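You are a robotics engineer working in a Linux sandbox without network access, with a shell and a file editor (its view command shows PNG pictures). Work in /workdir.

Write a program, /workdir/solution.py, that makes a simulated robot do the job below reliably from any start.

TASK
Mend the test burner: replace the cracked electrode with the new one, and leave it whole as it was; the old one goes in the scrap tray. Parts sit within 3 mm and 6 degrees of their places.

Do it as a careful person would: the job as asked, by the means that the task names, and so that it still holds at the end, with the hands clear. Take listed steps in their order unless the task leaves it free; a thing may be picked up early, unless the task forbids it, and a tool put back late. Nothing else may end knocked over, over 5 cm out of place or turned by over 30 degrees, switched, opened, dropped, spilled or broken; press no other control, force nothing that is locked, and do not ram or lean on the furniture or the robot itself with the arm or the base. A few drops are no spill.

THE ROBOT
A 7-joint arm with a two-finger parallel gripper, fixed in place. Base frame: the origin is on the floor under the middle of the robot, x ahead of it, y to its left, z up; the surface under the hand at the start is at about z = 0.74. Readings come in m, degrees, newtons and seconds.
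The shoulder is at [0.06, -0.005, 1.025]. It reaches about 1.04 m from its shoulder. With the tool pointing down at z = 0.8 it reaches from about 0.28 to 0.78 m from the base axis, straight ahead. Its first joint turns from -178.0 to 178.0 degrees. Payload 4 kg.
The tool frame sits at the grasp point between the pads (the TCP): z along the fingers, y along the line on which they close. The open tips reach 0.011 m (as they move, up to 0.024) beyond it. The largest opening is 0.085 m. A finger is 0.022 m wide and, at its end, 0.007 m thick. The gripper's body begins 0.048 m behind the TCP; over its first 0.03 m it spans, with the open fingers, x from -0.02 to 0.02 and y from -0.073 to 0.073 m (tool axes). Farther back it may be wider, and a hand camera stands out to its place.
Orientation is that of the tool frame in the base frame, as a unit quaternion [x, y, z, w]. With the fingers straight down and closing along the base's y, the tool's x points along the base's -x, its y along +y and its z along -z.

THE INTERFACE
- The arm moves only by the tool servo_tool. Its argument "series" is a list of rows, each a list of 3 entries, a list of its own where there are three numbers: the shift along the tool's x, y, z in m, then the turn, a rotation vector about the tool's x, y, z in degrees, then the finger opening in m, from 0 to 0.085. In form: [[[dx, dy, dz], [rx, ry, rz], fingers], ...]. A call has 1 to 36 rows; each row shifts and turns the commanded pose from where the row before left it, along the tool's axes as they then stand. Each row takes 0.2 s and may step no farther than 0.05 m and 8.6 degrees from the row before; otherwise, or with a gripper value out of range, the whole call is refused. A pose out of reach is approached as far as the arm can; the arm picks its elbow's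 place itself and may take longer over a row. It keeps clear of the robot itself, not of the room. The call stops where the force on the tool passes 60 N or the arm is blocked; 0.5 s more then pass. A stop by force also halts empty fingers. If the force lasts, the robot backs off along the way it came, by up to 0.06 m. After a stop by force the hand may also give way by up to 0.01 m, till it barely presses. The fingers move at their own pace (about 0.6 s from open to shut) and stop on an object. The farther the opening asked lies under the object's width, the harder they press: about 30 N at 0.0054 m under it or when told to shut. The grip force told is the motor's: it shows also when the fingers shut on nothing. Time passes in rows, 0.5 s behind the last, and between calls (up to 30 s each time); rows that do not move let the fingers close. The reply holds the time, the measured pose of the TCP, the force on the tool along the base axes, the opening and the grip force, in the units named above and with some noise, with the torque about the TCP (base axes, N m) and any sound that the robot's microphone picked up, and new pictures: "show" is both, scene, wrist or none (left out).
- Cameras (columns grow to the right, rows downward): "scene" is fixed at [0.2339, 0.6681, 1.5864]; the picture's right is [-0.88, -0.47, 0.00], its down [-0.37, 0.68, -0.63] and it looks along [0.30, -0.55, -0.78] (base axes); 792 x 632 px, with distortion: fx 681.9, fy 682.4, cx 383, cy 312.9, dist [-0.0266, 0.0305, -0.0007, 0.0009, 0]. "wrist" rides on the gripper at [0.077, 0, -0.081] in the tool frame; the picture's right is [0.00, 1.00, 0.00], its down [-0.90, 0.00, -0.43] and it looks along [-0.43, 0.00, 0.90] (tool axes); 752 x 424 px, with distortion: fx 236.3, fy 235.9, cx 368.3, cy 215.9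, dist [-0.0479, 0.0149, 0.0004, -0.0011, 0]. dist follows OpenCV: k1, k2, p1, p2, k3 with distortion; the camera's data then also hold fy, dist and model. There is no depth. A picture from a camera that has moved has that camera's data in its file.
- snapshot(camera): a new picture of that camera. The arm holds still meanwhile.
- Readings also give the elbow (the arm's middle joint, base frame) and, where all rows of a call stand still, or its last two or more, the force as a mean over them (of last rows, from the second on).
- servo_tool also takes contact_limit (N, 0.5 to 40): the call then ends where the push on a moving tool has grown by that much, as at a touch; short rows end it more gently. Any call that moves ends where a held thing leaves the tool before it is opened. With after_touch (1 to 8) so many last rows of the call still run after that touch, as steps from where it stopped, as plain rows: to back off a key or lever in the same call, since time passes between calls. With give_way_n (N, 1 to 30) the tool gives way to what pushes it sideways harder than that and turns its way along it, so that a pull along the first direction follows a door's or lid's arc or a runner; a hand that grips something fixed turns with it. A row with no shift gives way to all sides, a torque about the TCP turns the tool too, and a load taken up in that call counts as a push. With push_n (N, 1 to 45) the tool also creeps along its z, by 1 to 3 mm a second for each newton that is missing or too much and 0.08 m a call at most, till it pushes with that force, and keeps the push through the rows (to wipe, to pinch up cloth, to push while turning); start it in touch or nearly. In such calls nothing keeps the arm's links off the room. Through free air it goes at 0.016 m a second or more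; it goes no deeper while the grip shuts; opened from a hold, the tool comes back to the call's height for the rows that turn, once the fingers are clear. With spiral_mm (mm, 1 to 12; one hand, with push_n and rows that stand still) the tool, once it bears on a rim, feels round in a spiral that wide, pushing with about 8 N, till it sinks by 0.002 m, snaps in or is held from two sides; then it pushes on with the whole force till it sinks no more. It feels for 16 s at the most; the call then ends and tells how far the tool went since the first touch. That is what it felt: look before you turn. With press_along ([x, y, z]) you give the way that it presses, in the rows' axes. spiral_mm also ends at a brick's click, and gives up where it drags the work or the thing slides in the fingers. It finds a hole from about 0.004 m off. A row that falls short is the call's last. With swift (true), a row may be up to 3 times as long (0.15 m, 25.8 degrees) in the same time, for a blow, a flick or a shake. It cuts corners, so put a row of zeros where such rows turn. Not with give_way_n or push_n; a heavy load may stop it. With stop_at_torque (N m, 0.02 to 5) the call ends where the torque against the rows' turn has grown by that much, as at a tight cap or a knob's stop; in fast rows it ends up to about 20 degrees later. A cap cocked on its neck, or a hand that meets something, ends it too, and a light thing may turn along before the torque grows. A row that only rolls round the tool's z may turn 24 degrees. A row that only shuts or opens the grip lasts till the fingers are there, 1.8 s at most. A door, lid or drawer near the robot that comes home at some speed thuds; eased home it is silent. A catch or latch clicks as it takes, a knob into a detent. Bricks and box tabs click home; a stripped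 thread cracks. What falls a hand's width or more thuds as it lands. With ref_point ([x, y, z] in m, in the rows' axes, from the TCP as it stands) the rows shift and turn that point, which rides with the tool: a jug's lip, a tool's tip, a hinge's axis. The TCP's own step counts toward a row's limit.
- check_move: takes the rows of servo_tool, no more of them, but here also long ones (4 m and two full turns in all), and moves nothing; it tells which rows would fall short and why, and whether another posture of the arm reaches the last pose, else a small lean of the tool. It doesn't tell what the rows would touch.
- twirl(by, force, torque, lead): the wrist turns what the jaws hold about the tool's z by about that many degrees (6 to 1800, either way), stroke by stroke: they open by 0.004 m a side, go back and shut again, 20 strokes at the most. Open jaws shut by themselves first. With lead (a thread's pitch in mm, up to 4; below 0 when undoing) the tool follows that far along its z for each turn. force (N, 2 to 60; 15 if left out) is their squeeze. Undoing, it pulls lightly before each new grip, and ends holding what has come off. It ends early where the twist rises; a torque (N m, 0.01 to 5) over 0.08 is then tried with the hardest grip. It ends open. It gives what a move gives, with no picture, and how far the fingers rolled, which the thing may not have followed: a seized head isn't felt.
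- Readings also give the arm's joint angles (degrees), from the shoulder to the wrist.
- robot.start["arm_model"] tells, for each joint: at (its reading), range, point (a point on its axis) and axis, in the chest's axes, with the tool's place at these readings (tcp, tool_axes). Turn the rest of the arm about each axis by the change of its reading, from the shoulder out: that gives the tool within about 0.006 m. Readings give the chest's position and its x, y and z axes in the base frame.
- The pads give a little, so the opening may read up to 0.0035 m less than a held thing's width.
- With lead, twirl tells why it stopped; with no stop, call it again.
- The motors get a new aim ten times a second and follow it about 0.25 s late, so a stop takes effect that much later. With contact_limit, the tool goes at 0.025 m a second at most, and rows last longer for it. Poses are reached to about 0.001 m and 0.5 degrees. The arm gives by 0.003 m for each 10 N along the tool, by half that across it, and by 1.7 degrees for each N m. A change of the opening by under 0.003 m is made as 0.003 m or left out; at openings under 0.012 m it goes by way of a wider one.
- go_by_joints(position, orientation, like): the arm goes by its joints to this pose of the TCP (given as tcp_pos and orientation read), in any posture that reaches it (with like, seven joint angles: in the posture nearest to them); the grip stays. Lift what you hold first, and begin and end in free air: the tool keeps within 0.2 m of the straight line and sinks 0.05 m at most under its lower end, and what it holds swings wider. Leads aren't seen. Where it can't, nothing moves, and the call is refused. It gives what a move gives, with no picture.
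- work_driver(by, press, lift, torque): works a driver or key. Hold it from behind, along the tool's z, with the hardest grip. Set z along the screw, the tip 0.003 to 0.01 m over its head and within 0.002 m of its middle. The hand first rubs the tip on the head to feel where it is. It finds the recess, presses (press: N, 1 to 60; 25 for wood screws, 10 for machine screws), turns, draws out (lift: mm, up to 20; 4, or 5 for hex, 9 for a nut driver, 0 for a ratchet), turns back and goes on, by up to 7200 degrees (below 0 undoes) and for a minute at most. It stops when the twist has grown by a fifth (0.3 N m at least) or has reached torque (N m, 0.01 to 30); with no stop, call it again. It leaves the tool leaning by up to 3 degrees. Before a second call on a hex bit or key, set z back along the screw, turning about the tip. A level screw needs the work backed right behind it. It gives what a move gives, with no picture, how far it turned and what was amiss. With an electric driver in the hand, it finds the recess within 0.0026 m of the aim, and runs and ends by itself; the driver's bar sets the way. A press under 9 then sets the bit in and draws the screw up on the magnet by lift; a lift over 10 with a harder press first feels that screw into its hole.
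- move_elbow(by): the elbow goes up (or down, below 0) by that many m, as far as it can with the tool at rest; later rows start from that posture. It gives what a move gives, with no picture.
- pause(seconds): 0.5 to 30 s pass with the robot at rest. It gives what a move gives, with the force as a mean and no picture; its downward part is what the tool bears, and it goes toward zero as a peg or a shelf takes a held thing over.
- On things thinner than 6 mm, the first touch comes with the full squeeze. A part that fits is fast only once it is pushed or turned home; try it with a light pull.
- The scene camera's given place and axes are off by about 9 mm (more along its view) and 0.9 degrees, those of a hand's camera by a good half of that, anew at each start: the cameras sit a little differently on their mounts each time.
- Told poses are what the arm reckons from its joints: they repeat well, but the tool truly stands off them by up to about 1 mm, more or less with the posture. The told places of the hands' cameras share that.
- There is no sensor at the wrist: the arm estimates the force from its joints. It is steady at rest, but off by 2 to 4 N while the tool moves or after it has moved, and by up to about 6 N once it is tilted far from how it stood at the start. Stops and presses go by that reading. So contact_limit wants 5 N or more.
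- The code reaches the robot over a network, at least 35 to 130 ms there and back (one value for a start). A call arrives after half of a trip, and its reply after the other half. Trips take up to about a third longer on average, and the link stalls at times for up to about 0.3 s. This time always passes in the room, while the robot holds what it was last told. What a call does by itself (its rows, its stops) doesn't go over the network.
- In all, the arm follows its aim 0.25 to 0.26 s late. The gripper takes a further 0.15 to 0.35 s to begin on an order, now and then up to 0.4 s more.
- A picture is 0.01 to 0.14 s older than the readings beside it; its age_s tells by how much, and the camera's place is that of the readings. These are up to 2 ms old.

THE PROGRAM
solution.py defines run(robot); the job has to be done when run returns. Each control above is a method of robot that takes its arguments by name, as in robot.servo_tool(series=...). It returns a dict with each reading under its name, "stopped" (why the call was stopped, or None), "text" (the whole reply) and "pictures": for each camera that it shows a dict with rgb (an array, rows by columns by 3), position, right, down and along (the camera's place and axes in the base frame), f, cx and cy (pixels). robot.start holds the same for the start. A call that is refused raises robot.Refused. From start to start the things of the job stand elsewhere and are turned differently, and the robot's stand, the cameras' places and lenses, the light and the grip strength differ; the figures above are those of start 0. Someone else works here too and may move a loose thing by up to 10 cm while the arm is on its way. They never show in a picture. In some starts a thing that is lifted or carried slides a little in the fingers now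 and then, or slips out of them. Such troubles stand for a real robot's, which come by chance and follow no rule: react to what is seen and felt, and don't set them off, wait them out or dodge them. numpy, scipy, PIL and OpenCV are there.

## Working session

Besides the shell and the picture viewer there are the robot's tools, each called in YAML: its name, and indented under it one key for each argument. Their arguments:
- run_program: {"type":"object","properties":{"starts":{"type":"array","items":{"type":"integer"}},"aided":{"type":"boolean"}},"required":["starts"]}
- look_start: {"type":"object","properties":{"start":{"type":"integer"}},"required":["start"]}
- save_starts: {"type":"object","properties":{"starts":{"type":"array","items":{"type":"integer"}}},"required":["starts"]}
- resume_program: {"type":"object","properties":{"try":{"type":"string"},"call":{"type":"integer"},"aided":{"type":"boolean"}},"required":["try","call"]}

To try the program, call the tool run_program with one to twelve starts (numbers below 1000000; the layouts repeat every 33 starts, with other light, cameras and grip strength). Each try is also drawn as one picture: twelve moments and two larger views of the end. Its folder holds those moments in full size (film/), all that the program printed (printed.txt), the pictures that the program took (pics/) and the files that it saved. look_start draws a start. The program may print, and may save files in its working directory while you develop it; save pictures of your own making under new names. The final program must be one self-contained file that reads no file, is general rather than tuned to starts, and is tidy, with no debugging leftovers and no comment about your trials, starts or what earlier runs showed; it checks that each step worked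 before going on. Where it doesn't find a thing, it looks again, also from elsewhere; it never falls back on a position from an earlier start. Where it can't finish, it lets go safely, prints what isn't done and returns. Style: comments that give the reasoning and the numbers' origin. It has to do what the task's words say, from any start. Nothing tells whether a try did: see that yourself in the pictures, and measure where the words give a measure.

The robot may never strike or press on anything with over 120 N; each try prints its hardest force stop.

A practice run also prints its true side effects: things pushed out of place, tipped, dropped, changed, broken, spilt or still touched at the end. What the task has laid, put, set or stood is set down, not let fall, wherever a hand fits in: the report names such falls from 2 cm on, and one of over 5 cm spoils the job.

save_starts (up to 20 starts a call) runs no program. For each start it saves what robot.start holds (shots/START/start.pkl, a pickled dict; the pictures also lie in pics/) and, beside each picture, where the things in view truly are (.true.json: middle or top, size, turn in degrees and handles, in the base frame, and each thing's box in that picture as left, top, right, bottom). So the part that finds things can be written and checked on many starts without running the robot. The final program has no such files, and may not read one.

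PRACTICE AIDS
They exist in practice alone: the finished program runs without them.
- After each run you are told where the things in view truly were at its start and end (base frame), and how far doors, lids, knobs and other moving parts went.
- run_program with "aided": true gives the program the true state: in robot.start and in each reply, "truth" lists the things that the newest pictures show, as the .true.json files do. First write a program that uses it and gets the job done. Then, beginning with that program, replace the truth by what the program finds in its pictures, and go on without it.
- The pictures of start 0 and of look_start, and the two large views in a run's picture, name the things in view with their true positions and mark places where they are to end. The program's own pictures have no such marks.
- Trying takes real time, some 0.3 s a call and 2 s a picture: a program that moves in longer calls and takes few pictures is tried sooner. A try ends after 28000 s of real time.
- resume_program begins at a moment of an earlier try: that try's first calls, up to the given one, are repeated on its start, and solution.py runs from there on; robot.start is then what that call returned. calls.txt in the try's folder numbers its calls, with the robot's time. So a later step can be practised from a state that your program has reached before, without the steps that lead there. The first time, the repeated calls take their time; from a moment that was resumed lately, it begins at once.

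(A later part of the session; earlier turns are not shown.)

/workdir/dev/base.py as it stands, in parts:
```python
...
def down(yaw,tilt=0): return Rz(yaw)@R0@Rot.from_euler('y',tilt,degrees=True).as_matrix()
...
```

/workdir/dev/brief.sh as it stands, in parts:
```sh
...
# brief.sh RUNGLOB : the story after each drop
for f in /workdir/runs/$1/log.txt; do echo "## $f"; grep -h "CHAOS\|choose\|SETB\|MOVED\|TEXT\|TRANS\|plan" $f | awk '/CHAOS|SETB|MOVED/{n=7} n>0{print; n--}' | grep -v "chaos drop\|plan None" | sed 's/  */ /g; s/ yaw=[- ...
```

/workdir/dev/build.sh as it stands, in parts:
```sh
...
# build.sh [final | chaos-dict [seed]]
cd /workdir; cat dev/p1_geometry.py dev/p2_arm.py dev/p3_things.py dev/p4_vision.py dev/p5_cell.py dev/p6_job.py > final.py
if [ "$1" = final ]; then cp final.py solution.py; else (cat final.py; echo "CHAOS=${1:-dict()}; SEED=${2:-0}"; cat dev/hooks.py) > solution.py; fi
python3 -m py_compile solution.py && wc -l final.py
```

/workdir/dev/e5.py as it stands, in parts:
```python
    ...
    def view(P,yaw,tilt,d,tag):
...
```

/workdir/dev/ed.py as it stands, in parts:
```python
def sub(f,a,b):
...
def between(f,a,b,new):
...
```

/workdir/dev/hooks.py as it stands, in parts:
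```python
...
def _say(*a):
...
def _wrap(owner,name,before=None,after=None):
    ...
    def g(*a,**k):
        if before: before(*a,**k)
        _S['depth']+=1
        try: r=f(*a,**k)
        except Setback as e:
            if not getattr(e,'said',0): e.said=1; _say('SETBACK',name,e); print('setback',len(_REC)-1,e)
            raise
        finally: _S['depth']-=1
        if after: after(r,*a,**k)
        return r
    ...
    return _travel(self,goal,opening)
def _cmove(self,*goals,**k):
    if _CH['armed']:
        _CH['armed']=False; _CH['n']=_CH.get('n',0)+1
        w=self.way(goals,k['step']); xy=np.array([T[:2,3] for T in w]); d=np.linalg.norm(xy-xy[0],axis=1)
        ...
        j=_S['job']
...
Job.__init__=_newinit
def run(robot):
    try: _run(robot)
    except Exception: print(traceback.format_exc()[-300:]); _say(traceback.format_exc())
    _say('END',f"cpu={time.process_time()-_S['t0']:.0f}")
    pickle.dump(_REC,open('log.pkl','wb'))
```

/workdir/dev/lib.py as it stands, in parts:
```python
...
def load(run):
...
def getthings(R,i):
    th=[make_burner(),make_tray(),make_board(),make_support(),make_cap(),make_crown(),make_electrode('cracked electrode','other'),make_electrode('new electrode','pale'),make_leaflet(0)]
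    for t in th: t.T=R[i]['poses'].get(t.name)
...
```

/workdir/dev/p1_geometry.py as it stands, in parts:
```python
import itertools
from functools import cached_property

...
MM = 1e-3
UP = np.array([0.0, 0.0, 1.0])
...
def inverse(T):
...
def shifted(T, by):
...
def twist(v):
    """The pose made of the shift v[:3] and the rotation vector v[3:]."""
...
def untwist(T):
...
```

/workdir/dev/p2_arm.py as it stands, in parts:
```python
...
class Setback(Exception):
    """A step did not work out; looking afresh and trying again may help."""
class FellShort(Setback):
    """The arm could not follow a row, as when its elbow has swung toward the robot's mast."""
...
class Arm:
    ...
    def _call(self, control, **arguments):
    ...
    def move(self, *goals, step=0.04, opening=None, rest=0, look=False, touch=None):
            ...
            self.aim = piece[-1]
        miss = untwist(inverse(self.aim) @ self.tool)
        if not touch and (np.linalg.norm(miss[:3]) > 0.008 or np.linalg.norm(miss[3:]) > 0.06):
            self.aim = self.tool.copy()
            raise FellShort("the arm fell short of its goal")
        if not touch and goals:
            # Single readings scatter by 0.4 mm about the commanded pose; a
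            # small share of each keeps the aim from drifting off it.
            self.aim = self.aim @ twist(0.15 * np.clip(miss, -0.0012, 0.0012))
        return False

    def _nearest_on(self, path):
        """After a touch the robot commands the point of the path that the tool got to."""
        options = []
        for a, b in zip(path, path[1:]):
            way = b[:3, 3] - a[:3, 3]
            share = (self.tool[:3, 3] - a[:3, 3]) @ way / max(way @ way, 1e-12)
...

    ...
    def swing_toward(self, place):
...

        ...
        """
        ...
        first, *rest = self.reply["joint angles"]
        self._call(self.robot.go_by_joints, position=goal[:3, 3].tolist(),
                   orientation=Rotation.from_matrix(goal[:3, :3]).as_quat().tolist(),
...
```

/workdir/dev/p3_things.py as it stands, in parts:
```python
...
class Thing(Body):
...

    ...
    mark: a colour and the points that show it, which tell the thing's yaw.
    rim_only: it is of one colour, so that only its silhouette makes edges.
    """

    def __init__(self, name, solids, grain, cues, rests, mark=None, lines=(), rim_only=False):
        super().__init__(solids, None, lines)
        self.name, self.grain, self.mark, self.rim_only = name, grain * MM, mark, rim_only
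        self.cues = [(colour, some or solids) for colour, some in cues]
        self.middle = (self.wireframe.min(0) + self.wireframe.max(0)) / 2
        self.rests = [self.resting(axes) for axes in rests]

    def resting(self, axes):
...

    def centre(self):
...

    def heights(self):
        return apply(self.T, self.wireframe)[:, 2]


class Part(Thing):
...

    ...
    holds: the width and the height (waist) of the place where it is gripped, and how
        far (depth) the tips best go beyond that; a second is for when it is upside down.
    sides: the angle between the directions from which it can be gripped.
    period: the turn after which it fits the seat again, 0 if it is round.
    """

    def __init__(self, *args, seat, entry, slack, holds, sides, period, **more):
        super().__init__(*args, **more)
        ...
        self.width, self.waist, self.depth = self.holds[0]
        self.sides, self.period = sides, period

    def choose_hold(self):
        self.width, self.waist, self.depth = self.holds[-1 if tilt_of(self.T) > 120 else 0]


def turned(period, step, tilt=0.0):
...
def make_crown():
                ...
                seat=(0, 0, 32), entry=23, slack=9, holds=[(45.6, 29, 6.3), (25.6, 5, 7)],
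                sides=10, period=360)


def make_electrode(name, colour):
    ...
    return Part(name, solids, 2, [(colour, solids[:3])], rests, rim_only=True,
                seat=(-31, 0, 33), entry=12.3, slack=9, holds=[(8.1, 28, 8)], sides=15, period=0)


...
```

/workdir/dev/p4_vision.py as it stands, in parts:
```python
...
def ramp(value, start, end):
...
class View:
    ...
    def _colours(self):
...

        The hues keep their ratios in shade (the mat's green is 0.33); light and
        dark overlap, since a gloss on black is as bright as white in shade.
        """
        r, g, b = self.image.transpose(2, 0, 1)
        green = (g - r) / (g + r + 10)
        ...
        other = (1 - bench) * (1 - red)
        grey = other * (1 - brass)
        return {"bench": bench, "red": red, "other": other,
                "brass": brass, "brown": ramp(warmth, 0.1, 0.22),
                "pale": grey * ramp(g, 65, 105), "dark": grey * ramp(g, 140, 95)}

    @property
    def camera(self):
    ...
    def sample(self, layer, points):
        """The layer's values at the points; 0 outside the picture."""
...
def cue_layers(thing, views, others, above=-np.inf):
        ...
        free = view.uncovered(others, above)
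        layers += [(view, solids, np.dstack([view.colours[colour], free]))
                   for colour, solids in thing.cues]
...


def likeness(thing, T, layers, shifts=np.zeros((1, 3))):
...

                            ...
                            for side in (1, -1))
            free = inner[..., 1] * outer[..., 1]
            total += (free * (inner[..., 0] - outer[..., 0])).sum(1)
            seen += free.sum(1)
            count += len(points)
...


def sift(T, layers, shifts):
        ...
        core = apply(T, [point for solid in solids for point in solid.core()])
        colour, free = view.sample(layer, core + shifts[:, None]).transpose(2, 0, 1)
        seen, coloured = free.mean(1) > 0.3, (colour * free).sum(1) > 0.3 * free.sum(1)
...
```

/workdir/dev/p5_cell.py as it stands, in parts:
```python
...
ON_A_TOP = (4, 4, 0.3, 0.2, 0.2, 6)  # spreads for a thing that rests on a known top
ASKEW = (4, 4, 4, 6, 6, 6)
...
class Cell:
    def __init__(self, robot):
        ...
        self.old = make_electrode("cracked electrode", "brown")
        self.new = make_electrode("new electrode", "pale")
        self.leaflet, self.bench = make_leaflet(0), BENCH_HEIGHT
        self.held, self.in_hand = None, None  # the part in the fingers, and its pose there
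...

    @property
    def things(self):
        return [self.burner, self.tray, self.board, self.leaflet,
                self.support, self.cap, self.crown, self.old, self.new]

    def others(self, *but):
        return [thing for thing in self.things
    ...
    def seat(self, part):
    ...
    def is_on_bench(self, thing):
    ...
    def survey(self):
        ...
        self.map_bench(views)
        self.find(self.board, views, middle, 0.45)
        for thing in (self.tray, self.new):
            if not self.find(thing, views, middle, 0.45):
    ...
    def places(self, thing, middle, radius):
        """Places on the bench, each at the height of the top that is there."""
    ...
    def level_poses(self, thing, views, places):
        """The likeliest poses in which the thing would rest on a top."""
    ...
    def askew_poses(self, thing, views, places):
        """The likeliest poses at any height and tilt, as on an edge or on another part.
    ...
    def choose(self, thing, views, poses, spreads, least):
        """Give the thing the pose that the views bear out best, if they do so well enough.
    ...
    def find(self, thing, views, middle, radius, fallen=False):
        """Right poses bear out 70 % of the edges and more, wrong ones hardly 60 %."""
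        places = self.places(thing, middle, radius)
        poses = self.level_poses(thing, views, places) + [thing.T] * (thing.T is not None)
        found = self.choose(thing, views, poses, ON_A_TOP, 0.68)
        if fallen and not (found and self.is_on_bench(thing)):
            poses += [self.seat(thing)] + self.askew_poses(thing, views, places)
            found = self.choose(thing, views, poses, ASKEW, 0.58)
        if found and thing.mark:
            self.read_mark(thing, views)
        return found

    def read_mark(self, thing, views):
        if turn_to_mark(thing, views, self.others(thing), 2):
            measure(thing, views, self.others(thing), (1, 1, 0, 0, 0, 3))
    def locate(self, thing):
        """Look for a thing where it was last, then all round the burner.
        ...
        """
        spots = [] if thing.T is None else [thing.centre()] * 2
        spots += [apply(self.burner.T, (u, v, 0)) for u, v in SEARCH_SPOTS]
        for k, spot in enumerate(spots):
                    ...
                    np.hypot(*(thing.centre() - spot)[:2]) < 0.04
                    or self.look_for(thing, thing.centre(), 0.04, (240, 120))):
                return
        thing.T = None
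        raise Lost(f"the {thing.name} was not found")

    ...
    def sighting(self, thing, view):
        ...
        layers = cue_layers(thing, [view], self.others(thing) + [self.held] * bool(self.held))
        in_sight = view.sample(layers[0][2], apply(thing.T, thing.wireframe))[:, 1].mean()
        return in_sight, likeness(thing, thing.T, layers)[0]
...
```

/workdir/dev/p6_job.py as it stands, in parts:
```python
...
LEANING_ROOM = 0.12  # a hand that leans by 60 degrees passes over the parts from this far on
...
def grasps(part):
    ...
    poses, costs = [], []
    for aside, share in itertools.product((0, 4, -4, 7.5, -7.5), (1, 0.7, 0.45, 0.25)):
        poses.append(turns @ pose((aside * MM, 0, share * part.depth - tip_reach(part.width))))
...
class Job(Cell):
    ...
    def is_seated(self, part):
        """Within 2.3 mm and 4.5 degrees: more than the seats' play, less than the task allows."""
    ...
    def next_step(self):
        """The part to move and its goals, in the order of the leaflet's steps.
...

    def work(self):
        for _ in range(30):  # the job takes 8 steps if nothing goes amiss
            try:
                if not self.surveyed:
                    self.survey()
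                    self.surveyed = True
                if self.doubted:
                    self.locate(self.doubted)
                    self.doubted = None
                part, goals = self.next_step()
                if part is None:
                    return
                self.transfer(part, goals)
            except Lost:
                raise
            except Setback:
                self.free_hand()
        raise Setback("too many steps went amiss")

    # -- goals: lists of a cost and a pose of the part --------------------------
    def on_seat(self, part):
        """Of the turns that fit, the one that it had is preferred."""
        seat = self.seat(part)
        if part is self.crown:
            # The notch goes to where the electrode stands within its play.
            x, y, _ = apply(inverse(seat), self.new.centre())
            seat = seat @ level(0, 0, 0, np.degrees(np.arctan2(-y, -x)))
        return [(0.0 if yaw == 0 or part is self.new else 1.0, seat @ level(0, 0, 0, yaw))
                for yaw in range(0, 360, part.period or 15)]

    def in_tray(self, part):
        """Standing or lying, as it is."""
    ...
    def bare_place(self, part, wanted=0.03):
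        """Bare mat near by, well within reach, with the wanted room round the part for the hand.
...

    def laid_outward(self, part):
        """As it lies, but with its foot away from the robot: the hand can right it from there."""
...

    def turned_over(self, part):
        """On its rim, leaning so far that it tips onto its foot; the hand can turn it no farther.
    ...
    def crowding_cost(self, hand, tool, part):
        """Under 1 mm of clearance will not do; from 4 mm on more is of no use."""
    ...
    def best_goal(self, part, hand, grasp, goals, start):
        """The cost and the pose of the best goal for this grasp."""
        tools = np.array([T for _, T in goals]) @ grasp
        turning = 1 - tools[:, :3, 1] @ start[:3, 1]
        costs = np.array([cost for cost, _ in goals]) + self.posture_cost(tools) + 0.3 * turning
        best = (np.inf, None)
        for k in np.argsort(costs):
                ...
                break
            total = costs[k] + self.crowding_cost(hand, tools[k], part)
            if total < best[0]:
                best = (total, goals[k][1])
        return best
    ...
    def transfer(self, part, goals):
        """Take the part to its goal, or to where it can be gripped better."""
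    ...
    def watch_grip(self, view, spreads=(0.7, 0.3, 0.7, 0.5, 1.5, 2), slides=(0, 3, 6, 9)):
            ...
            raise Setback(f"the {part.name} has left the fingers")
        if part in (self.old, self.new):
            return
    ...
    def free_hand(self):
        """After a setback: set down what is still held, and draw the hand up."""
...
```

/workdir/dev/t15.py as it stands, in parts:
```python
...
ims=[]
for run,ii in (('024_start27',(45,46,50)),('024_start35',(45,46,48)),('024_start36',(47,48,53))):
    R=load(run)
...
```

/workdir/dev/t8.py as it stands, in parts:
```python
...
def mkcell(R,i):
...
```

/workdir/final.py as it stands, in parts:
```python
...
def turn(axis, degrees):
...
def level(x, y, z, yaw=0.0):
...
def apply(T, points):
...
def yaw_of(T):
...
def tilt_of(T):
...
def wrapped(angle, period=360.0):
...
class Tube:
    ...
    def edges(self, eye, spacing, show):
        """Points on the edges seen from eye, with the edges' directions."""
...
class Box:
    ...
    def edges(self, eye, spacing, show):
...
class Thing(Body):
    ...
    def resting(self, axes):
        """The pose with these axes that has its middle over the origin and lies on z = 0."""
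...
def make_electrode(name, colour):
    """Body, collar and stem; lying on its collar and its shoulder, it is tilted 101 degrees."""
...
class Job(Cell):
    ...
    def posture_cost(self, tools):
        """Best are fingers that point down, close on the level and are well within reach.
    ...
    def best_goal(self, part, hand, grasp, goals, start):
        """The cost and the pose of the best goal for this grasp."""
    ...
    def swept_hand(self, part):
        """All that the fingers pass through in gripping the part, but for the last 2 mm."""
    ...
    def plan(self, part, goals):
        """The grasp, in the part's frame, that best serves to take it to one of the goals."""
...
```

```bash
cd /workdir/dev; cat ed.py; python3 - <<'E'
from ed import *
sub('p4_vision.py','''        grey = other * (1 - brass)
        return {"bench": bench, "red": red, "other": other,
                "brass": brass, "brown": ramp(warmth, 0.1, 0.22),
                "pale": grey * ramp(g, 65, 105), "dark": grey * ramp(g, 140, 95)}''','''        grey = other * (1 - brass)
        pale = grey * ramp(g, 65, 105)
        return {"bench": bench, "red": red, "other": other,
                "brass": brass, "brown": ramp(warmth, 0.1, 0.22),
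                "pale": pale, "dark": grey * ramp(g, 140, 95),
                "ceramic": np.dstack([pale, g, 2.5 * (r - b)])}''')
sub('p4_vision.py','''        dark overlap, since a gloss on black is as bright as white in shade.
''','''        dark overlap, since a gloss on black is as bright as white in shade.
        Ceramic is as pale as steel, and so comes with its brightness and warmth.
''')
sub('p4_vision.py','np.dstack([view.colours[colour], free])','np.dstack([free, view.colours[colour]])')
sub('p4_vision.py','''            free = inner[..., 1] * outer[..., 1]
            total += (free * (inner[..., 0] - outer[..., 0])).sum(1)
''','''            free, step = inner[..., 0] * outer[..., 0], inner - outer
            shading = ramp(np.linalg.norm(step[..., 2:], axis=-1), 8, 24)
            total += (free * (step[..., 1] + inner[..., 1] * outer[..., 1] * shading)).sum(1)
''')
sub('p4_vision.py','colour, free = view.sample(layer, core + shifts[:, None]).transpose(2, 0, 1)','free, colour = view.sample(layer, core + shifts[:, None]).transpose(2, 0, 1)[:2]')
sub('p5_cell.py','apply(thing.T, thing.wireframe))[:, 1].mean()','apply(thing.T, thing.wireframe))[:, 0].mean()')
sub('p5_cell.py','make_electrode("new electrode", "pale")','make_electrode("new electrode", "ceramic")')
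sub('p5_cell.py','''            poses += [self.seat(thing)] + self.askew_poses(thing, views, places)
''','''            poses += [self.seat(thing)]
            if thing is not self.new:  # too much on the burner looks like it at some tilt
                poses += self.askew_poses(thing, views, places)
''')
sub('lib.py',"'new electrode','pale'","'new electrode','ceramic'")
E
export OMP_NUM_THREADS=1 OPENBLAS_NUM_THREADS=1; time python3 t17.py "024_start*" "new electrode" 2>&1 | sed 's/024_start//' | grep -v "z=0.747 RIGHT"
```

```text
def sub(f,a,b):
    s=open(f).read(); assert s.count(a)==1,(f,a,s.count(a)); open(f,'w').write(s.replace(a,b))
def between(f,a,b,new):
    s=open(f).read(); i=s.index(a); j=s.index(b,i) if b else len(s); open(f,'w').write(s[:i]+new+s[j:])
27 46 d=1 tilt=0 z=0.789 RIGHT err 1.7 tilt 2 edges 0.91 like 1.00 5s
27 48 d=1 tilt=0 z=0.789 RIGHT err 1.7 tilt 1 edges 0.82 like 0.98 5s
27 50 d=51 tilt=0 z=0.789 FALSE err 4.2 tilt 7 edges 0.78 like 1.00 at [-51. -10.  52.] 5s
27 52 d=52 tilt=0 z=0.789 RIGHT err 2.0 tilt 2 edges 1.00 like 0.94 5s
27 54 d=196 tilt=0 z=0.789 RIGHT err 0.9 tilt 4 edges 0.72 like 0.65 5s
27 56 d=122 tilt=0 z=0.789 RIGHT err 2.2 tilt 2 edges 1.00 like 0.73 4s
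27 68 d=148 tilt=0 z=0.789 MISSED 4s
27 70 d=148 tilt=0 z=0.789 FALSE err 115.3 tilt 105 edges 0.63 like 0.92 at [ 53. -60.  37.] 4s
27 72 d=52 tilt=0 z=0.789 RIGHT err 2.3 tilt 3 edges 0.91 like 0.96 5s
27 78 d=217 tilt=0 z=0.789 FALSE err 121.1 tilt 110 edges 0.57 like 0.82 at [39. 69. 36.] 3s
27 80 d=130 tilt=0 z=0.789 FALSE err 3.2 tilt 2 edges 0.83 like 0.85 at [-54. -11.  48.] 5s
27 82 d=256 tilt=0 z=0.789 FALSE err 134.9 tilt 102 edges 0.52 like 0.82 at [64. 60. 39.] 3s
35 46 d=35 tilt=97 z=0.777 RIGHT err 0.7 tilt 97 edges 0.87 like 0.87 6s
35 48 d=146 tilt=97 z=0.777 FALSE err 9.6 tilt 108 edges 0.70 like 0.84 at [ 41. -13.  36.] 7s
35 50 d=133 tilt=97 z=0.777 FALSE err 20.9 tilt 12 edges 0.64 like 0.81 at [ 49. -12.  48.] 8s
35 52 d=132 tilt=97 z=0.777 FALSE err 17.1 tilt 98 edges 0.53 like 0.51 at [ 48. -12.  35.] 6s
35 54 d=70 tilt=97 z=0.777 RIGHT err 1.0 tilt 97 edges 0.89 like 0.90 5s
35 56 d=132 tilt=97 z=0.777 FALSE err 13.9 tilt 101 edges 0.60 like 0.87 at [ 20. -10.  33.] 5s
35 60 d=143 tilt=97 z=0.777 FALSE err 28.9 tilt 16 edges 0.69 like 0.70 at [57. -9. 49.] 6s
35 62 d=143 tilt=97 z=0.777 FALSE err 3.7 tilt 102 edges 0.67 like 0.92 at [ 35. -16.  38.] 7s
35 64 d=128 tilt=97 z=0.777 FALSE err 113.7 tilt 102 edges 0.62 like 0.90 at [-49.  63.  37.] 5s
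35 66 d=128 tilt=97 z=0.777 RIGHT err 2.0 tilt 101 edges 0.79 like 0.74 5s
35 70 d=133 tilt=97 z=0.777 FALSE err 28.2 tilt 111 edges 0.60 like 0.83 at [ 59. -10.  39.] 6s
35 72 d=133 tilt=97 z=0.777 RIGHT err 2.1 tilt 111 edges 0.72 like 0.85 4s
35 74 d=36 tilt=97 z=0.777 RIGHT err 0.8 tilt 97 edges 0.90 like 0.96 6s
35 76 d=172 tilt=97 z=0.777 RIGHT err 2.8 tilt 100 edges 0.81 like 0.92 4s
35 86 d=174 tilt=97 z=0.777 FALSE err 8.2 tilt 102 edges 0.74 like 0.82 at [ 24. -15.  37.] 3s
35 88 d=231 tilt=97 z=0.777 FALSE err 54.6 tilt 104 edges 0.54 like 0.50 at [ 52. -68.  36.] 2s
35 100 d=103 tilt=97 z=0.777 RIGHT err 1.1 tilt 98 edges 0.80 like 0.92 4s
35 104 d=37 tilt=97 z=0.777 RIGHT err 0.7 tilt 97 edges 0.95 like 0.95 5s
35 112 d=241 tilt=97 z=0.777 FALSE err 80.4 tilt 102 edges 0.59 like 0.67 at [61. 58. 34.] 3s
35 114 d=144 tilt=97 z=0.777 FALSE err 8.9 tilt 110 edges 0.65 like 0.87 at [ 40. -12.  37.] 6s
36 48 d=0 tilt=0 z=0.789 RIGHT err 0.3 tilt 2 edges 0.91 like 0.98 6s
36 50 d=145 tilt=0 z=0.789 RIGHT err 0.5 tilt 2 edges 0.94 like 0.97 6s
36 52 d=0 tilt=0 z=0.789 RIGHT err 0.6 tilt 1 edges 0.71 like 0.91 7s
36 54 d=75 tilt=0 z=0.789 RIGHT err 0.6 tilt 2 edges 0.82 like 0.90 6s
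36 56 d=1 tilt=0 z=0.789 RIGHT err 0.5 tilt 2 edges 0.88 like 0.98 4s
{'RIGHT': 27, 'FALSE': 17, 'MISSED': 1, 'none': 11}
real	2m8.913s
user	4m3.054s
sys	0m2.092s
```

```bash
cd /workdir/dev; python3 - <<'E'
from ed import *
between('p5_cell.py','        places = self.places(thing, middle, radius)\n        poses = self.level','        if found and thing.mark:','''        places = self.places(thing, middle, radius)
        poses = self.level_poses(thing, views, places) + [thing.T] * (thing.T is not None)
        if fallen:
            poses.append(self.seat(thing))
        found = self.choose(thing, views, poses, ON_A_TOP, 0.68)
        if fallen and thing in self.electrodes:
            # At a wholly free tilt, too much on the burner looks like so small a thing.
            found = found or self.choose(thing, views, poses, ASKEW, 0.68)
        elif fallen and not (found and self.is_on_bench(thing)):
            poses += self.askew_poses(thing, views, places)
            found = self.choose(thing, views, poses, ASKEW, 0.58)
''')
sub('p5_cell.py','''        self.leaflet, self.bench = make''','''        self.leaflet, self.bench = make''') if 0 else None
sub('p5_cell.py','''    def others(self, *but):''','''    @property
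    def electrodes(self):
        return self.old, self.new

    def others(self, *but):''')
sub('p6_job.py','if part in (self.old, self.new):','if part in self.electrodes:')
sub('p5_cell.py','''        self.find(self.board, views, middle, 0.45)
''','''        for thing in (leaflet, self.board):
            self.find(thing, views, middle, 0.45)
''')
between('p2_arm.py','        miss = untwist(inverse(self.aim) @ self.tool)','    def _nearest_on','''        miss = untwist(inverse(self.aim) @ self.tool)
        off = np.linalg.norm(miss[:3])
        if touch and off > 0.005:  # a touch in the last row is not told
            self.aim = self._nearest_on(path)
            return True
        if goals and not touch:
            if off > 0.008 or np.linalg.norm(miss[3:]) > 0.06:
                self.aim = self.tool.copy()
                raise FellShort("the arm fell short of its goal")
            # Single readings scatter by 0.4 mm about the commanded pose, so a small
            # share of each keeps the aim on it; a plain miss is taken over whole.
            self.aim = self.aim @ twist(miss if off > 0.0025 else 0.15 * miss)
        return False

''')
between('p2_arm.py','        self._call(self.robot.go_by_joints',None,'''        for _ in range(3):  # the search for a way fails now and then; rows are the last resort
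            with contextlib.suppress(Setback):
                self._call(self.robot.go_by_joints, position=goal[:3, 3].tolist(),
                           orientation=Rotation.from_matrix(goal[:3, :3]).as_quat().tolist(),
                           like=[float(first + by), *rest])
                self.aim = self.tool.copy() if self.reply["stopped"] else goal
                return
''')
sub('p1_geometry.py','import itertools\n','import contextlib\nimport itertools\n')
sub('p6_job.py','(0, 4, -4, 7.5, -7.5)','(0, 4, -4, 7.5, -7.5, 9, -9)')
sub('p6_job.py','''        """The cost and the pose of the best goal for this grasp."""
''','''        """The cost and the pose of the best goal for this grasp.

        Once the part is held, the fingers may as well be the first to touch down.
        """
''')
sub('p6_job.py','''            total = costs[k] + self.crowding_cost(hand, tools[k], part)
            if total < best[0]:
                best = (total, goals[k][1])''','''            tool = shifted(tools[k], 1.5 * MM * UP) if self.held else tools[k]
            total = costs[k] + self.crowding_cost(hand, tool, part)
            if total < best[0]:
                best = (total, goals[k][1])''')
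between('p6_job.py','    def work(self):','    # -- goals','''    def work(self):
        """Do step after step; after a setback, look afresh and go on from what is found."""
        set_back = False
        for _ in range(30):  # the job takes 8 steps if nothing goes amiss
            try:
                if set_back:
                    self.free_hand()
                    set_back = False
                if not self.surveyed:
                    self.survey()
                    self.surveyed = True
                if self.doubted:
                    self.locate(self.doubted)
                    self.doubted = None
                part, goals = self.next_step()
                if part is None:
                    return
                self.transfer(part, goals)
            except Lost:
                raise
            except Setback as reason:
                print(f"Trying again: {reason}.")
                set_back = True
        raise Setback("too many steps went amiss")

    def left_undone(self):
        undone = [] if self.scrapped else ["the cracked electrode is not in the scrap tray"]
        return undone + [f"the {part.name} is not on the burner"
                         for part in self.order if not self.is_seated(part)]

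''')
between('p6_job.py','def run(robot):',None,'''def run(robot):
    job = Job(robot)
    try:
        job.work()
        print("The burner is whole again with the new electrode; the old one is in the scrap tray.")
    except Setback as reason:
        print(f"Stopped, since {reason}. Not done: {'; '.join(job.left_undone())}.")
    with contextlib.suppress(Setback):
        job.free_hand()
''')
sub('hooks.py',"; print('setback',len(_REC)-1,e)","")
sub('hooks.py',"def _cmove(self,*goals,**k):\n","""_mv=_move
def _move(self,*goals,**k):
    r=_mv(self,*goals,**k)
    if goals:
        m=np.linalg.norm(goals[-1][:3,3]-self.tool[:3,3])*1000
        if m>1.6 and not r: _say('MISS %.1f'%m,k,self.reply['force'])
        if r and not self.reply['stopped']: _say('MISS untold touch %.1f'%m)
    return r
def _cmove(self,*goals,**k):
""")
E
grep -n "suppress" p*.py; ./build.sh "dict(**{'cracked electrode':0.5,'new electrode':1},max=2,each=1,edge=(-0.05,0.005))" 3
```

```text
p2_arm.py:209:            with contextlib.suppress(Setback):
p6_job.py:409:    with contextlib.suppress(Setback):
1737 final.py
```

run_program:
  starts: [27,31,35,37,38,39,40,41]
  aided: true

```text
start 27: the program ran to its end; ended at 391 s after 175 calls; force stops 0; side effects: none; picture: runs/027_start27/film.png
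truly, at the start (base frame, m): new electrode middle [0.385, 0.142, 0.759], turned -146.0 degrees; flame crown middle [0.52, 0.2, 0.789], turned 180.0 degrees; enamel cap middle [0.52, 0.2, 0.807], turned -90.0 degrees; pan support middle [0.52, 0.2, 0.801], turned -90.0 degrees; cracked electrode middle [0.489, 0.2, 0.792], turned -90.0 degrees; scrap tray top [0.57, 0.5, 0.746], turned -90.0 degrees; scrap tray middle [0.57, 0.5, 0.757], turned -90.0 degrees
truly, at the end (base frame, m): new electrode middle [0.49, 0.2, 0.792], turned -143.0 degrees; flame crown middle [0.52, 0.2, 0.789], turned -178.0 degrees; enamel cap middle [0.519, 0.2, 0.807], turned -90.0 degrees; pan support middle [0.519, 0.2, 0.801], turned -90.0 degrees; cracked electrode middle [0.57, 0.5, 0.765], turned -130.0 degrees; scrap tray top [0.57, 0.5, 0.746], turned -90.0 degrees; electrode board middle [0.57, 0.0, 0.749], turned -90.0 degrees; leaflet middle [0.805, 0.172, 0.873], turned -80.0 degrees; scrap tray middle [0.57, 0.5, 0.757], turned -90.0 degrees
The burner is whole again with the new electrode; the old one is in the scrap tray.

start 31: the program ran to its end; ended at 430 s after 194 calls; force stops 0; side effects: none; picture: runs/027_start31/film.png
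truly, at the start (base frame, m): new electrode middle [0.334, 0.471, 0.759], turned -126.0 degrees; flame crown middle [0.439, 0.509, 0.789], turned -135.0 degrees; enamel cap middle [0.439, 0.509, 0.807], turned -45.0 degrees; pan support middle [0.439, 0.509, 0.801], turned -45.0 degrees; cracked electrode middle [0.417, 0.487, 0.792], turned -45.0 degrees; scrap tray top [0.262, 0.757, 0.746], turned -45.0 degrees; electrode board middle [0.615, 0.403, 0.749], turned -45.0 degrees
truly, at the end (base frame, m): new electrode middle [0.417, 0.487, 0.792], turned -113.0 degrees; flame crown middle [0.439, 0.508, 0.789], turned -136.0 degrees; enamel cap middle [0.438, 0.508, 0.807], turned -45.0 degrees; pan support middle [0.438, 0.509, 0.801], turned -45.0 degrees; cracked electrode middle [0.262, 0.758, 0.765], turned 15.0 degrees; scrap tray top [0.262, 0.757, 0.746], turned -45.0 degrees; electrode board middle [0.615, 0.403, 0.749], turned -45.0 degrees; leaflet middle [0.612, 0.79, 0.873], turned -42.0 degrees; scrap tray middle [0.262, 0.757, 0.757], turned -45.0 degrees
chaos new electrode
Trying again: chaos drop.
The burner is whole again with the new electrode; the old one is in the scrap tray.

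start 35: the program ran to its end; ended at 892 s after 234 calls; force stops 0; side effects: none; picture: runs/027_start35/film.png
truly, at the start (base frame, m): new electrode middle [0.526, 0.464, 0.759], turned -70.0 degrees; flame crown middle [0.368, 0.438, 0.789], turned -135.0 degrees; enamel cap middle [0.368, 0.438, 0.807], turned -45.0 degrees; pan support middle [0.368, 0.438, 0.801], turned -45.0 degrees; cracked electrode middle [0.346, 0.416, 0.792], turned -45.0 degrees; scrap tray top [0.191, 0.686, 0.746], turned -45.0 degrees
truly, at the end (base frame, m): new electrode middle [0.415, 0.432, 0.778], turned -68.0 degrees; flame crown middle [0.448, 0.288, 0.757], turned 180.0 degrees; enamel cap middle [0.259, 0.548, 0.747], turned -45.0 degrees; pan support middle [0.159, 0.439, 0.771], turned -45.0 degrees; electrode board middle [0.545, 0.332, 0.749], turned -45.0 degrees; leaflet middle [0.641, 0.585, 0.873], turned -34.0 degrees; scrap tray middle [0.191, 0.686, 0.757], turned -45.0 degrees
chaos new electrode
Trying again: chaos drop.
Trying again: no way to grip the new electrode.
Trying again: no way to grip the new electrode.
Trying again: no way to grip the new electrode.
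Trying again: no way to grip the new electrode.
Trying again: no way to grip the new electrode.
Trying again: no way to grip the new electrode.
Trying again: no way to grip the new electrode.
Trying again: no way to grip the new electrode.
Trying again: no way to grip the new electrode.
Trying again: no way to grip the new electrode.
Trying again: no way to grip the new electrode.
Trying again: no way to grip the new electrode.
Trying again: no way to grip the new electrode.
Trying again: no way to grip the new electrode.
Trying again: no way to grip the new electrode.
Trying again: no way to grip the new electrode.
Trying again: no way to grip the new electrode.
Trying again: no way to grip the new electrode.
Trying again: no way to grip the new electrode.
Trying again: no way to grip the new electrode.
Trying again: no way to grip the new electrode.
Trying again: no way to grip the new electrode.
Trying again: no way to grip the new electrode.
Trying again: no way to grip the new electrode.
Trying again: no way to grip the new electrode.
Stopped, since too many steps went amiss. Not done: the new electrode is not on the burner; the flame crown is not on the burner; the cap is not on the burner; the pan support is not on the burner.

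start 37: the program ran to its end; ended at 1057 s after 572 calls; force stops 0; side effects: none; picture: runs/027_start37/film.png
truly, at the start (base frame, m): new electrode middle [0.471, 0.262, 0.759], turned -141.0 degrees; flame crown middle [0.403, 0.403, 0.789], turned -135.0 degrees; enamel cap middle [0.403, 0.403, 0.807], turned -45.0 degrees; pan support middle [0.403, 0.403, 0.801], turned -45.0 degrees; cracked electrode middle [0.381, 0.381, 0.792], turned -45.0 degrees; scrap tray top [0.226, 0.65, 0.746], turned -45.0 degrees; scrap tray middle [0.226, 0.65, 0.757], turned -45.0 degrees; electrode board middle [0.58, 0.297, 0.749], turned -45.0 degrees; leaflet middle [0.645, 0.527, 0.873], turned -38.0 degrees
truly, at the end (base frame, m): new electrode middle [0.385, 0.202, 0.747], turned -54.0 degrees; flame crown middle [0.544, 0.192, 0.757], turned 165.0 degrees; enamel cap middle [0.294, 0.513, 0.747], turned -45.0 degrees; pan support middle [0.183, 0.412, 0.771], turned -45.0 degrees; cracked electrode middle [0.226, 0.65, 0.765], turned -45.0 degrees; scrap tray top [0.226, 0.651, 0.746], turned -45.0 degrees; electrode board middle [0.58, 0.297, 0.749], turned -45.0 degrees; leaflet middle [0.645, 0.527, 0.873], turned -38.0 degrees
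chaos cracked electrode
Trying again: chaos drop.
chaos new electrode
Trying again: chaos drop.
Trying again: no way to grip the new electrode.
Trying again: no way to grip the new electrode.
Stopped, since too many steps went amiss. Not done: the new electrode is not on the burner; the flame crown is not on the burner; the cap is not on the burner; the pan support is not on the burner.

start 38: the program ran to its end; ended at 440 s after 195 calls; force stops 0; side effects: none; picture: runs/027_start38/film.png
truly, at the start (base frame, m): new electrode middle [0.536, 0.36, 0.759], turned 140.0 degrees; flame crown middle [0.439, 0.438, 0.789], turned -135.0 degrees; enamel cap middle [0.438, 0.438, 0.807], turned -45.0 degrees; pan support middle [0.438, 0.438, 0.801], turned -45.0 degrees; cracked electrode middle [0.417, 0.416, 0.792], turned -45.0 degrees; scrap tray top [0.262, 0.686, 0.746], turned -45.0 degrees; electrode board middle [0.615, 0.332, 0.749], turned -45.0 degrees
truly, at the end (base frame, m): new electrode middle [0.417, 0.417, 0.792], turned 156.0 degrees; flame crown middle [0.439, 0.439, 0.789], turned -136.0 degrees; enamel cap middle [0.438, 0.439, 0.807], turned -45.0 degrees; pan support middle [0.439, 0.437, 0.801], turned -45.0 degrees; cracked electrode middle [0.261, 0.687, 0.765], turned -5.0 degrees; scrap tray top [0.262, 0.686, 0.746], turned -45.0 degrees; electrode board middle [0.615, 0.332, 0.749], turned -45.0 degrees; leaflet middle [0.688, 0.566, 0.873], turned -40.0 degrees; scrap tray middle [0.262, 0.686, 0.757], turned -45.0 degrees
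chaos new electrode
Trying again: chaos drop.
The burner is whole again with the new electrode; the old one is in the scrap tray.

start 39: the program ran to its end; ended at 494 s after 213 calls; force stops 0; side effects: none; picture: runs/027_start39/film.png
truly, at the start (base frame, m): new electrode middle [0.263, 0.435, 0.759], turned -120.0 degrees; flame crown middle [0.368, 0.438, 0.789], turned -135.0 degrees; enamel cap middle [0.368, 0.438, 0.807], turned -45.0 degrees; pan support middle [0.368, 0.438, 0.801], turned -45.0 degrees; cracked electrode middle [0.346, 0.416, 0.792], turned -45.0 degrees; scrap tray top [0.191, 0.686, 0.746], turned -45.0 degrees
truly, at the end (base frame, m): new electrode middle [0.345, 0.416, 0.792], turned -120.0 degrees; flame crown middle [0.368, 0.438, 0.789], turned -137.0 degrees; enamel cap middle [0.367, 0.437, 0.807], turned -45.0 degrees; pan support middle [0.369, 0.438, 0.801], turned -45.0 degrees; electrode board middle [0.545, 0.332, 0.749], turned -45.0 degrees; leaflet middle [0.52, 0.673, 0.873], turned -34.0 degrees; scrap tray middle [0.191, 0.686, 0.757], turned -45.0 degrees
chaos cracked electrode
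Trying again: chaos drop.
The burner is whole again with the new electrode; the old one is in the scrap tray.

start 40: the program ran to its end; ended at 528 s after 240 calls; force stops 0; side effects: none; picture: runs/027_start40/film.png
truly, at the start (base frame, m): new electrode middle [0.459, 0.527, 0.759], turned 128.0 degrees; flame crown middle [0.368, 0.509, 0.789], turned -135.0 degrees; enamel cap middle [0.368, 0.509, 0.807], turned -45.0 degrees; pan support middle [0.368, 0.509, 0.801], turned -45.0 degrees; cracked electrode middle [0.346, 0.487, 0.792], turned -45.0 degrees; scrap tray top [0.191, 0.757, 0.746], turned -45.0 degrees; scrap tray middle [0.191, 0.757, 0.757], turned -45.0 degrees
truly, at the end (base frame, m): new electrode middle [0.345, 0.488, 0.792], turned -139.0 degrees; flame crown middle [0.368, 0.51, 0.789], turned -137.0 degrees; enamel cap middle [0.368, 0.51, 0.807], turned -45.0 degrees; pan support middle [0.368, 0.51, 0.801], turned -45.0 degrees; cracked electrode middle [0.19, 0.755, 0.753], turned -119.0 degrees; scrap tray top [0.191, 0.757, 0.746], turned -45.0 degrees; electrode board middle [0.544, 0.403, 0.749], turned -45.0 degrees; leaflet middle [0.603, 0.652, 0.873], turned -42.0 degrees; scrap tray middle [0.191, 0.757, 0.757], turned -45.0 degrees
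chaos cracked electrode
Trying again: chaos drop.
chaos new electrode
Trying again: chaos drop.
The burner is whole again with the new electrode; the old one is in the scrap tray.

start 41: the program ran to its end; ended at 547 s after 245 calls; force stops 0; side effects: none; picture: runs/027_start41/film.png
truly, at the start (base frame, m): new electrode middle [0.656, -0.034, 0.767], turned -37.0 degrees; flame crown middle [0.62, 0.05, 0.789], turned 180.0 degrees; enamel cap middle [0.62, 0.05, 0.807], turned -90.0 degrees; pan support middle [0.62, 0.05, 0.801], turned -90.0 degrees; cracked electrode middle [0.589, 0.05, 0.792], turned -90.0 degrees; scrap tray top [0.67, 0.35, 0.746], turned -90.0 degrees; electrode board middle [0.67, -0.15, 0.749], turned -90.0 degrees
truly, at the end (base frame, m): new electrode middle [0.589, 0.051, 0.792], turned -48.0 degrees; flame crown middle [0.62, 0.05, 0.789], turned 178.0 degrees; enamel cap middle [0.62, 0.049, 0.807], turned -90.0 degrees; pan support middle [0.621, 0.05, 0.801], turned -180.0 degrees; cracked electrode middle [0.671, 0.35, 0.765], turned -90.0 degrees; scrap tray top [0.67, 0.35, 0.746], turned -90.0 degrees; leaflet middle [0.867, 0.025, 0.873], turned -102.0 degrees; electrode board middle [0.67, -0.15, 0.749], turned -90.0 degrees; scrap tray middle [0.67, 0.35, 0.757], turned -90.0 degrees
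Trying again: the pan support is not where it was set down.
Trying again: the flame crown is not where it was set down.
chaos new electrode
Trying again: chaos drop.
The burner is whole again with the new electrode; the old one is in the scrap tray.
```

```bash
cd /workdir; grep -h MISS runs/027*/log.txt | cut -c1-150 | head -20; f(){ sed 's/  */ /g; s/c[0-9]* p/p/; s/cpu=[0-9]*//' runs/$1/log.txt | grep "CHAOS\|choose.*True\|SETB\|MOVED\|TEXT\|TRANS\|plan\|lowered" | cut -c1-160; }; f 027_start35 | awk '/CHAOS drop new/{n=1} n' | head -8; f 027_start37 | awk '/CHAOS drop new/{n=1} n' | head -30; echo; f 027_start41 | head -24;  f 027_start41 | tail -5
```

```text
 229.7 c90  p32       MISS untold touch 5.4
 234.3 c92  p32      MISS 6.0 {'step': 0.008} [2.9, -0.2, -3.0]
 150.8 c53  p18       MISS untold touch 5.8
 155.8 c55  p18      MISS 5.8 {'step': 0.008} [0.6, 0.9, -1.4]
 187.7 c72  p25       MISS untold touch 5.8
 192.3 c74  p25      MISS 5.6 {'step': 0.008} [1.7, 0.8, -0.9]
 203.0 c78  p27       MISS 2.1 {'step': 0.04, 'opening': np.float64(0.0221)} [1.2, -0.2, 0.9]
 229.3 c91  p32       MISS untold touch 5.9
 234.3 c93  p32      MISS 4.4 {'step': 0.008} [0.6, -0.3, -2.1]
 344.0 c148 p52       MISS untold touch 5.8
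 348.6 c150 p52      MISS 5.4 {'step': 0.008} [0.0, -0.6, -1.5]
 256.6 c107 p37       MISS 1.7 {'step': 0.015, 'opening': None} [-0.9, 0.0, -0.9]
 265.1 c110 p38       MISS 4.5 {'step': 0.0015, 'touch': 10} [-1.3, -1.3, 5.5]
 688.8 c354 p126      MISS 1.9 {'step': 0.04, 'opening': None} [-0.7, 1.6, -0.6]
 918.7 c490 p176      MISS 4.7 {'step': 0.0015, 'touch': 10} [-1.6, -0.4, 8.0]
 233.3 c91  p32       MISS untold touch 5.6
 237.9 c93  p32      MISS 4.8 {'step': 0.008} [1.2, 1.5, -1.9]
 307.2 c128 p45       MISS untold touch 5.0
 311.9 c130 p45      MISS 5.0 {'step': 0.008} [1.8, 0.1, -2.7]
 350.0 c148 p52       MISS untold touch 6.0
 254.5 p38 CHAOS drop new electrode uvz=[ 40.93 -42.61 44.14] yaw=-47.2 tilt=0.3
 256.6 p38 SETBACK travel chaos drop
 266.6 p40 choose new electrode True uvz=[ 45.77 -43.56 40.69] yaw=-19.6 tilt=101.0 ERR=[-1.53 0.44 -0.65] true yaw=-68.0 tilt=102
 266.6 p40 === TRANSFER new electrode on_seat 
 266.6 p40 plan None
 266.6 p40 plan None
 266.6 p40 plan None
 266.6 p40 SETBACK transfer no way to grip the new electrode
 294.3 p44 CHAOS drop new electrode uvz=[-38.29 -44.5 44.59] yaw=-46.5 tilt=0.2
 296.4 p44 SETBACK travel chaos drop
 310.5 p46 choose new electrode True uvz=[-92.83 -35.53 10.34] yaw=12.8 tilt=101.0 ERR=[-0.45 -1.61 -0.71] true yaw=-22.0 tilt=102
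 323.5 p48 choose new electrode True uvz=[-92.76 -35.35 10.4 ] yaw=13.0 tilt=101.0 ERR=[-0.48 -1.46 -0.64] true yaw=-22.0 tilt=102
 323.5 p48 === TRANSFER new electrode on_seat 
 323.5 p48 plan None
 323.5 p48 plan None
 323.5 p48 plan rel yaw=193 lean=1 aside=-0.0 depth=2.0 strain=0.72
 348.8 p53 lowered to uvz=[-137.46 -130.73 10.38] yaw=-12.5 tilt=101.0 height=-0.1 force [-1.3, 0.2, 0.7]
 358.2 p55 === TRANSFER new electrode on_seat 
 358.2 p55 plan None
 358.2 p55 plan None
 358.2 p55 plan rel yaw=180 lean=2 aside=-4.0 depth=2.0 strain=0.70
 380.1 p60 lowered to uvz=[-137.57 -130.71 11.27] yaw=-13.3 tilt=102.6 height=-1.4 force [0.1, 0.1, 0.1]
 389.8 p62 === TRANSFER new electrode on_seat 
 389.8 p62 plan None
 389.8 p62 plan None
 389.8 p62 plan rel yaw=180 lean=2 aside=-4.0 depth=2.0 strain=0.74
 412.4 p67 lowered to uvz=[-137.65 -130.69 11.81] yaw=-18.3 tilt=103.6 height=-1.3 force [-0.6, 0.8, 0.0]
 421.8 p69 === TRANSFER new electrode on_seat 
 421.8 p69 plan None
 421.8 p69 plan None
 421.8 p69 plan rel yaw=180 lean=3 aside=-4.0 depth=2.0 strain=0.72
 443.8 p74 lowered to uvz=[-137.62 -130.7 11.61] yaw=-20.7 tilt=103.2 height=-1.1 force [-1.2, 1.3, -0.1]
 453.2 p76 === TRANSFER new electrode on_seat 
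 453.2 p76 plan None
 453.2 p76 plan None
 453.2 p76 plan rel yaw=179 lean=5 aside=-4.0 depth=2.0 strain=0.67
 475.8 p81 lowered to uvz=[-137.51 -130.72 10.79] yaw=-31.5 tilt=101.8 height=0.0 force [-0.5, 0.5, 0.1]
 485.0 p83 === TRANSFER new electrode on_seat 

 31.4 p4 choose leaflet True uvz=[156.84 -5.6 1.24] yaw=-12.4 tilt=0.5 ERR=[ 1.95 -0.92 0.69] true yaw=-102.0 tilt=0
 57.9 p6 choose leaflet True uvz=[156.25 -5.3 2.56] yaw=-12.3 tilt=1.1 ERR=[ 2.71 -0.84 1.03] true yaw=-102.0 tilt=0
 57.9 p6 choose spare socket True uvz=[ 49.79 -199.83 0.1 ] yaw=-0.2 tilt=0.1 
 57.9 p6 choose scrap tray True uvz=[ 50.45 300.03 -0.1 ] yaw=0.1 tilt=1.2 ERR=[-0.63 -0.19 0.39] true yaw=-90.0 tilt=0
 57.9 p6 choose new electrode True uvz=[ 35.95 -84.04 7.86] yaw=0.1 tilt=0.1 ERR=[-0.43 -0.63 0.36] true yaw=-37.0 tilt=0
 57.9 p6 === TRANSFER pan support on_bench 
 57.9 p6 plan rel yaw=175 lean=0 aside=-0.0 depth=8.5 strain=0.36
 116.2 p11 lowered to uvz=[-139.73 160.23 0. ] yaw=-0.0 tilt=0.0 height=0.6 force [1.1, -0.7, -2.9]
 125.7 p13 SETBACK inspect the pan support is not where it was set down
 138.0 p15 choose pan support True uvz=[-139.91 152.8 0.15] yaw=89.3 tilt=0.1 ERR=[-0.62 -0.12 -0.61] true yaw=-91.0 tilt=0
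 138.0 p15 === TRANSFER cap on_bench 
 138.0 p15 plan rel yaw=205 lean=0 aside=-0.0 depth=6.5 strain=0.34
 167.9 p20 lowered to uvz=[ -50.27 -159.92 0. ] yaw=-0.0 tilt=0.0 height=-0.2 force [-2.0, 1.3, 8.9]
 178.1 p22 === TRANSFER flame crown on_bench 
 178.1 p22 plan rel yaw=305 lean=0 aside=-0.0 depth=6.3 strain=0.78
 209.6 p27 lowered to uvz=[-29.73 160.05 0. ] yaw=-14.9 tilt=0.0 height=0.4 force [0.0, 1.1, 1.6]
 219.0 p29 SETBACK inspect the flame crown is not where it was set down
 229.9 p31 choose flame crown True uvz=[-40.95 158.08 -0.05] yaw=4.5 tilt=0.1 ERR=[-0.69 -0.65 -0.41] true yaw=167.0 tilt=0
 229.9 p31 === TRANSFER cracked electrode in_tray 
 229.9 p31 plan rel yaw=204 lean=10 aside=-0.0 depth=8.0 strain=0.55
 255.8 p36 choose scrap tray True uvz=[ 50.42 299.92 -0.94] yaw=0.1 tilt=0.9 ERR=[-0.55 -0.39 -0.46] true yaw=-90.0 tilt=0
 263.3 p36 lowered to uvz=[ 50.43 300.16 5.9 ] yaw=0.0 tilt=0.0 height=-0.1 force [-0.4, -0.3, 5.9]
 273.5 p38 === TRANSFER new electrode on_seat 
 273.5 p38 plan rel yaw=273 lean=10 aside=-0.0 depth=8.0 strain=0.50
 467.5 p72 plan rel yaw=237 lean=0 aside=-0.0 depth=6.5 strain=0.41
 495.9 p77 lowered to uvz=[-0.16 0.13 59.62] yaw=-0.0 tilt=0.0 height=0.6 force [1.1, 1.2, 1.1]
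 505.2 p79 === TRANSFER pan support on_seat 
 505.2 p79 plan rel yaw=243 lean=0 aside=-0.0 depth=8.5 strain=0.41
 536.1 p84 lowered to uvz=[-0.18 0.2 30.09] yaw=0.0 tilt=0.1 height=0.5 force [0.1, -0.2, -0.7]
```

```bash
cd /workdir/dev; cat > t18.py <<'E'
from t8 import *
import model0
R=load('027_start37'); c=mkcell(R,50)
class Rb: pass
rb=Rb(); rb.start=dict(R[18],arm_model=model0.MODEL); c.arm=Arm(rb); c.held=None
for t in c.things: t.T=None
p=c.new
print('     ',' '.join('%4d'%y for y in range(0,360,30)))
for far in np.arange(0.35,0.76,0.05):
    row=[]
    for yaw in range(0,360,30):
        place=np.array([c.arm.shoulder[0]+far,0,c.bench]); p.T=shifted(p.resting(turn('z',180+yaw)@turn('y',101)),place)
        G=[(0,level(*place,y)) for y in range(0,360,15)]
        g=c.plan(p,G)
        if g is None: row.append('   -')
        else:
            T=p.T@g; row.append('%4.1f'%(c.posture_cost(T)+c.best_goal(p,c.swept_hand(p),g,G,T)[0]))
    print('%.2f'%far,' '.join(row),flush=True)
E
time python3 t18.py
```

```text
         0   30   60   90  120  150  180  210  240  270  300  330
0.35    -    -    -    -    -    -    -    -    -    -    -    -
0.40    -    -  4.9  4.6  5.3  4.6  4.7  4.8  5.3  4.9  5.1    -
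0.45    -    -  3.9  3.7  4.9  3.8  4.5  4.0  4.9  5.0  4.0    -
0.50    -  4.6  3.6  4.8  4.6  4.8    -  4.9  4.6  4.7  3.6  4.5
0.55  5.5  3.7  3.6  4.4  4.1    -    -    -  4.2  4.4  3.6  3.6
0.60  4.1  3.5  4.8  4.1    -    -    -    -    -  4.1  4.7  3.5
0.65  3.7  3.6  4.4  5.0    -    -    -    -    -  5.1  4.3  3.6
0.70  3.8  3.7  4.1    -    -    -    -    -    -    -  4.1  3.7
0.75  3.9  3.7  3.9    -    -    -    -    -    -    -  3.9  3.7
real	0m24.674s
user	0m23.340s
sys	0m1.058s
```

```bash
cd /workdir/dev; python3 - <<'E'
from ed import *
sub('p2_arm.py','''        if touch and off > 0.005:  # a touch in the last row is not told
            self.aim = self._nearest_on(path)
            return True
        if goals and not touch:
            if off > 0.008 or''','''        if goals and not touch:
            if off > 0.012 or''')
sub('p2_arm.py','''so a small
            # share of each keeps the aim on it; a plain miss is taken over whole.''','''so a small share
            # of each keeps the aim on it.  A plain miss, as after a touch, is taken whole.''')
sub('p3_things.py','''        far (depth) the tips best go beyond that; a second is for when it is upside down.
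''','''        far (depth) the tips best go beyond that; a second is for when it has toppled.
''')
sub('p3_things.py','''        self.sides, self.period = sides, period

    def choose_hold(self):
        self.width, self.waist, self.depth = self.holds[-1 if tilt_of(self.T) > 120 else 0]
''','''        self.sides, self.period = sides, period

    @property
    def upside_down(self):
        return tilt_of(self.T) > 120
''')
sub('p3_things.py','''    def heights(self):
''','''    def keep_turn(self, before):
        """Of the turns about its axis that look alike, take the one nearest to that before."""
        if before is not None:
            by = yaw_of(inverse(self.T) @ before)
            self.T = self.T @ level(0, 0, 0, by - (wrapped(by, self.period) if self.period else 0))

    def heights(self):
''')
sub('p3_things.py','''    rim_only: it is of one colour, so that only its silhouette makes edges.
    """

    def __init__(self, name, solids, grain, cues, rests, mark=None, lines=(), rim_only=False):
        super().__init__(solids, None, lines)
        self.name, self.grain, self.mark, self.rim_only = name, grain * MM, mark, rim_only
''','''    rim_only: it is of one colour, so that only its silhouette makes edges.
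    period: the turn about its axis after which it looks the same, 0 if it is round.
    """

    def __init__(self, name, solids, grain, cues, rests, mark=None, lines=(), rim_only=False,
                 period=360):
        super().__init__(solids, None, lines)
        self.name, self.grain, self.mark = name, grain * MM, mark
        self.rim_only, self.period = rim_only, period
''')
sub('p3_things.py','''    period: the turn after which it fits the seat again, 0 if it is round.
''','')
sub('p3_things.py','holds, sides, period, **more)','holds, sides, **more)')
sub('p3_things.py','self.sides, self.period = sides, period','self.sides = sides')
sub('p3_things.py','''                sides=10, period=360)''','''                sides=10)''')
sub('p3_things.py','''slack=9, holds=[(8.1, 28, 8)], sides=15, period=0)''','''slack=9, holds=[(8.1, 28, 8), (15.2, 13.5, 6)],
                sides=15, period=0)''')
sub('p5_cell.py','''        if found and thing.mark:
            self.read_mark(thing, views)
        return found''','''        if found:
            thing.keep_turn(before)
            if thing.mark:
                self.read_mark(thing, views)
        return found''')
sub('p5_cell.py','''        places = self.places(thing, middle, radius)
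        poses = self.level_poses(thing, views, places) + [thing.T] * (thing.T is not None)
''','''        places, before = self.places(thing, middle, radius), thing.T
        poses = self.level_poses(thing, views, places) + [before] * (before is not None)
''')
sub('p5_cell.py','''        spots = [] if thing.T is None else [thing.centre()] * 2
''','''        before = thing.T
        spots = [] if before is None else [thing.centre()] * 2
''')
sub('p5_cell.py','''0.04, (240, 120))):
                return
''','''0.04, (240, 120))):
                thing.keep_turn(before)
                return
''')
between('p6_job.py','    def laid_outward','    def turned_over','''    def laid_handy(self, part):
        """As it lies, but with room round it, and turned so that the hand can best stand it up."""
        place, now, goals = self.bare_place(part, LEANING_ROOM), part.T, []
        standing = [(0.0, level(*place, yaw)) for yaw in range(0, 360, 15)]
        for axes in turned(360, 30):
            part.T = shifted(part.resting(axes @ self.lay), place)
            goals.append((min(self.plan(part, standing, part.holds[0])[0], 20), part.T))
        part.T = now
        return goals

''')
E
grep -n "part.width\|part.waist\|part.depth\|\.width" p*.py | grep -v p1_old | wc -l
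```

```text
10
```

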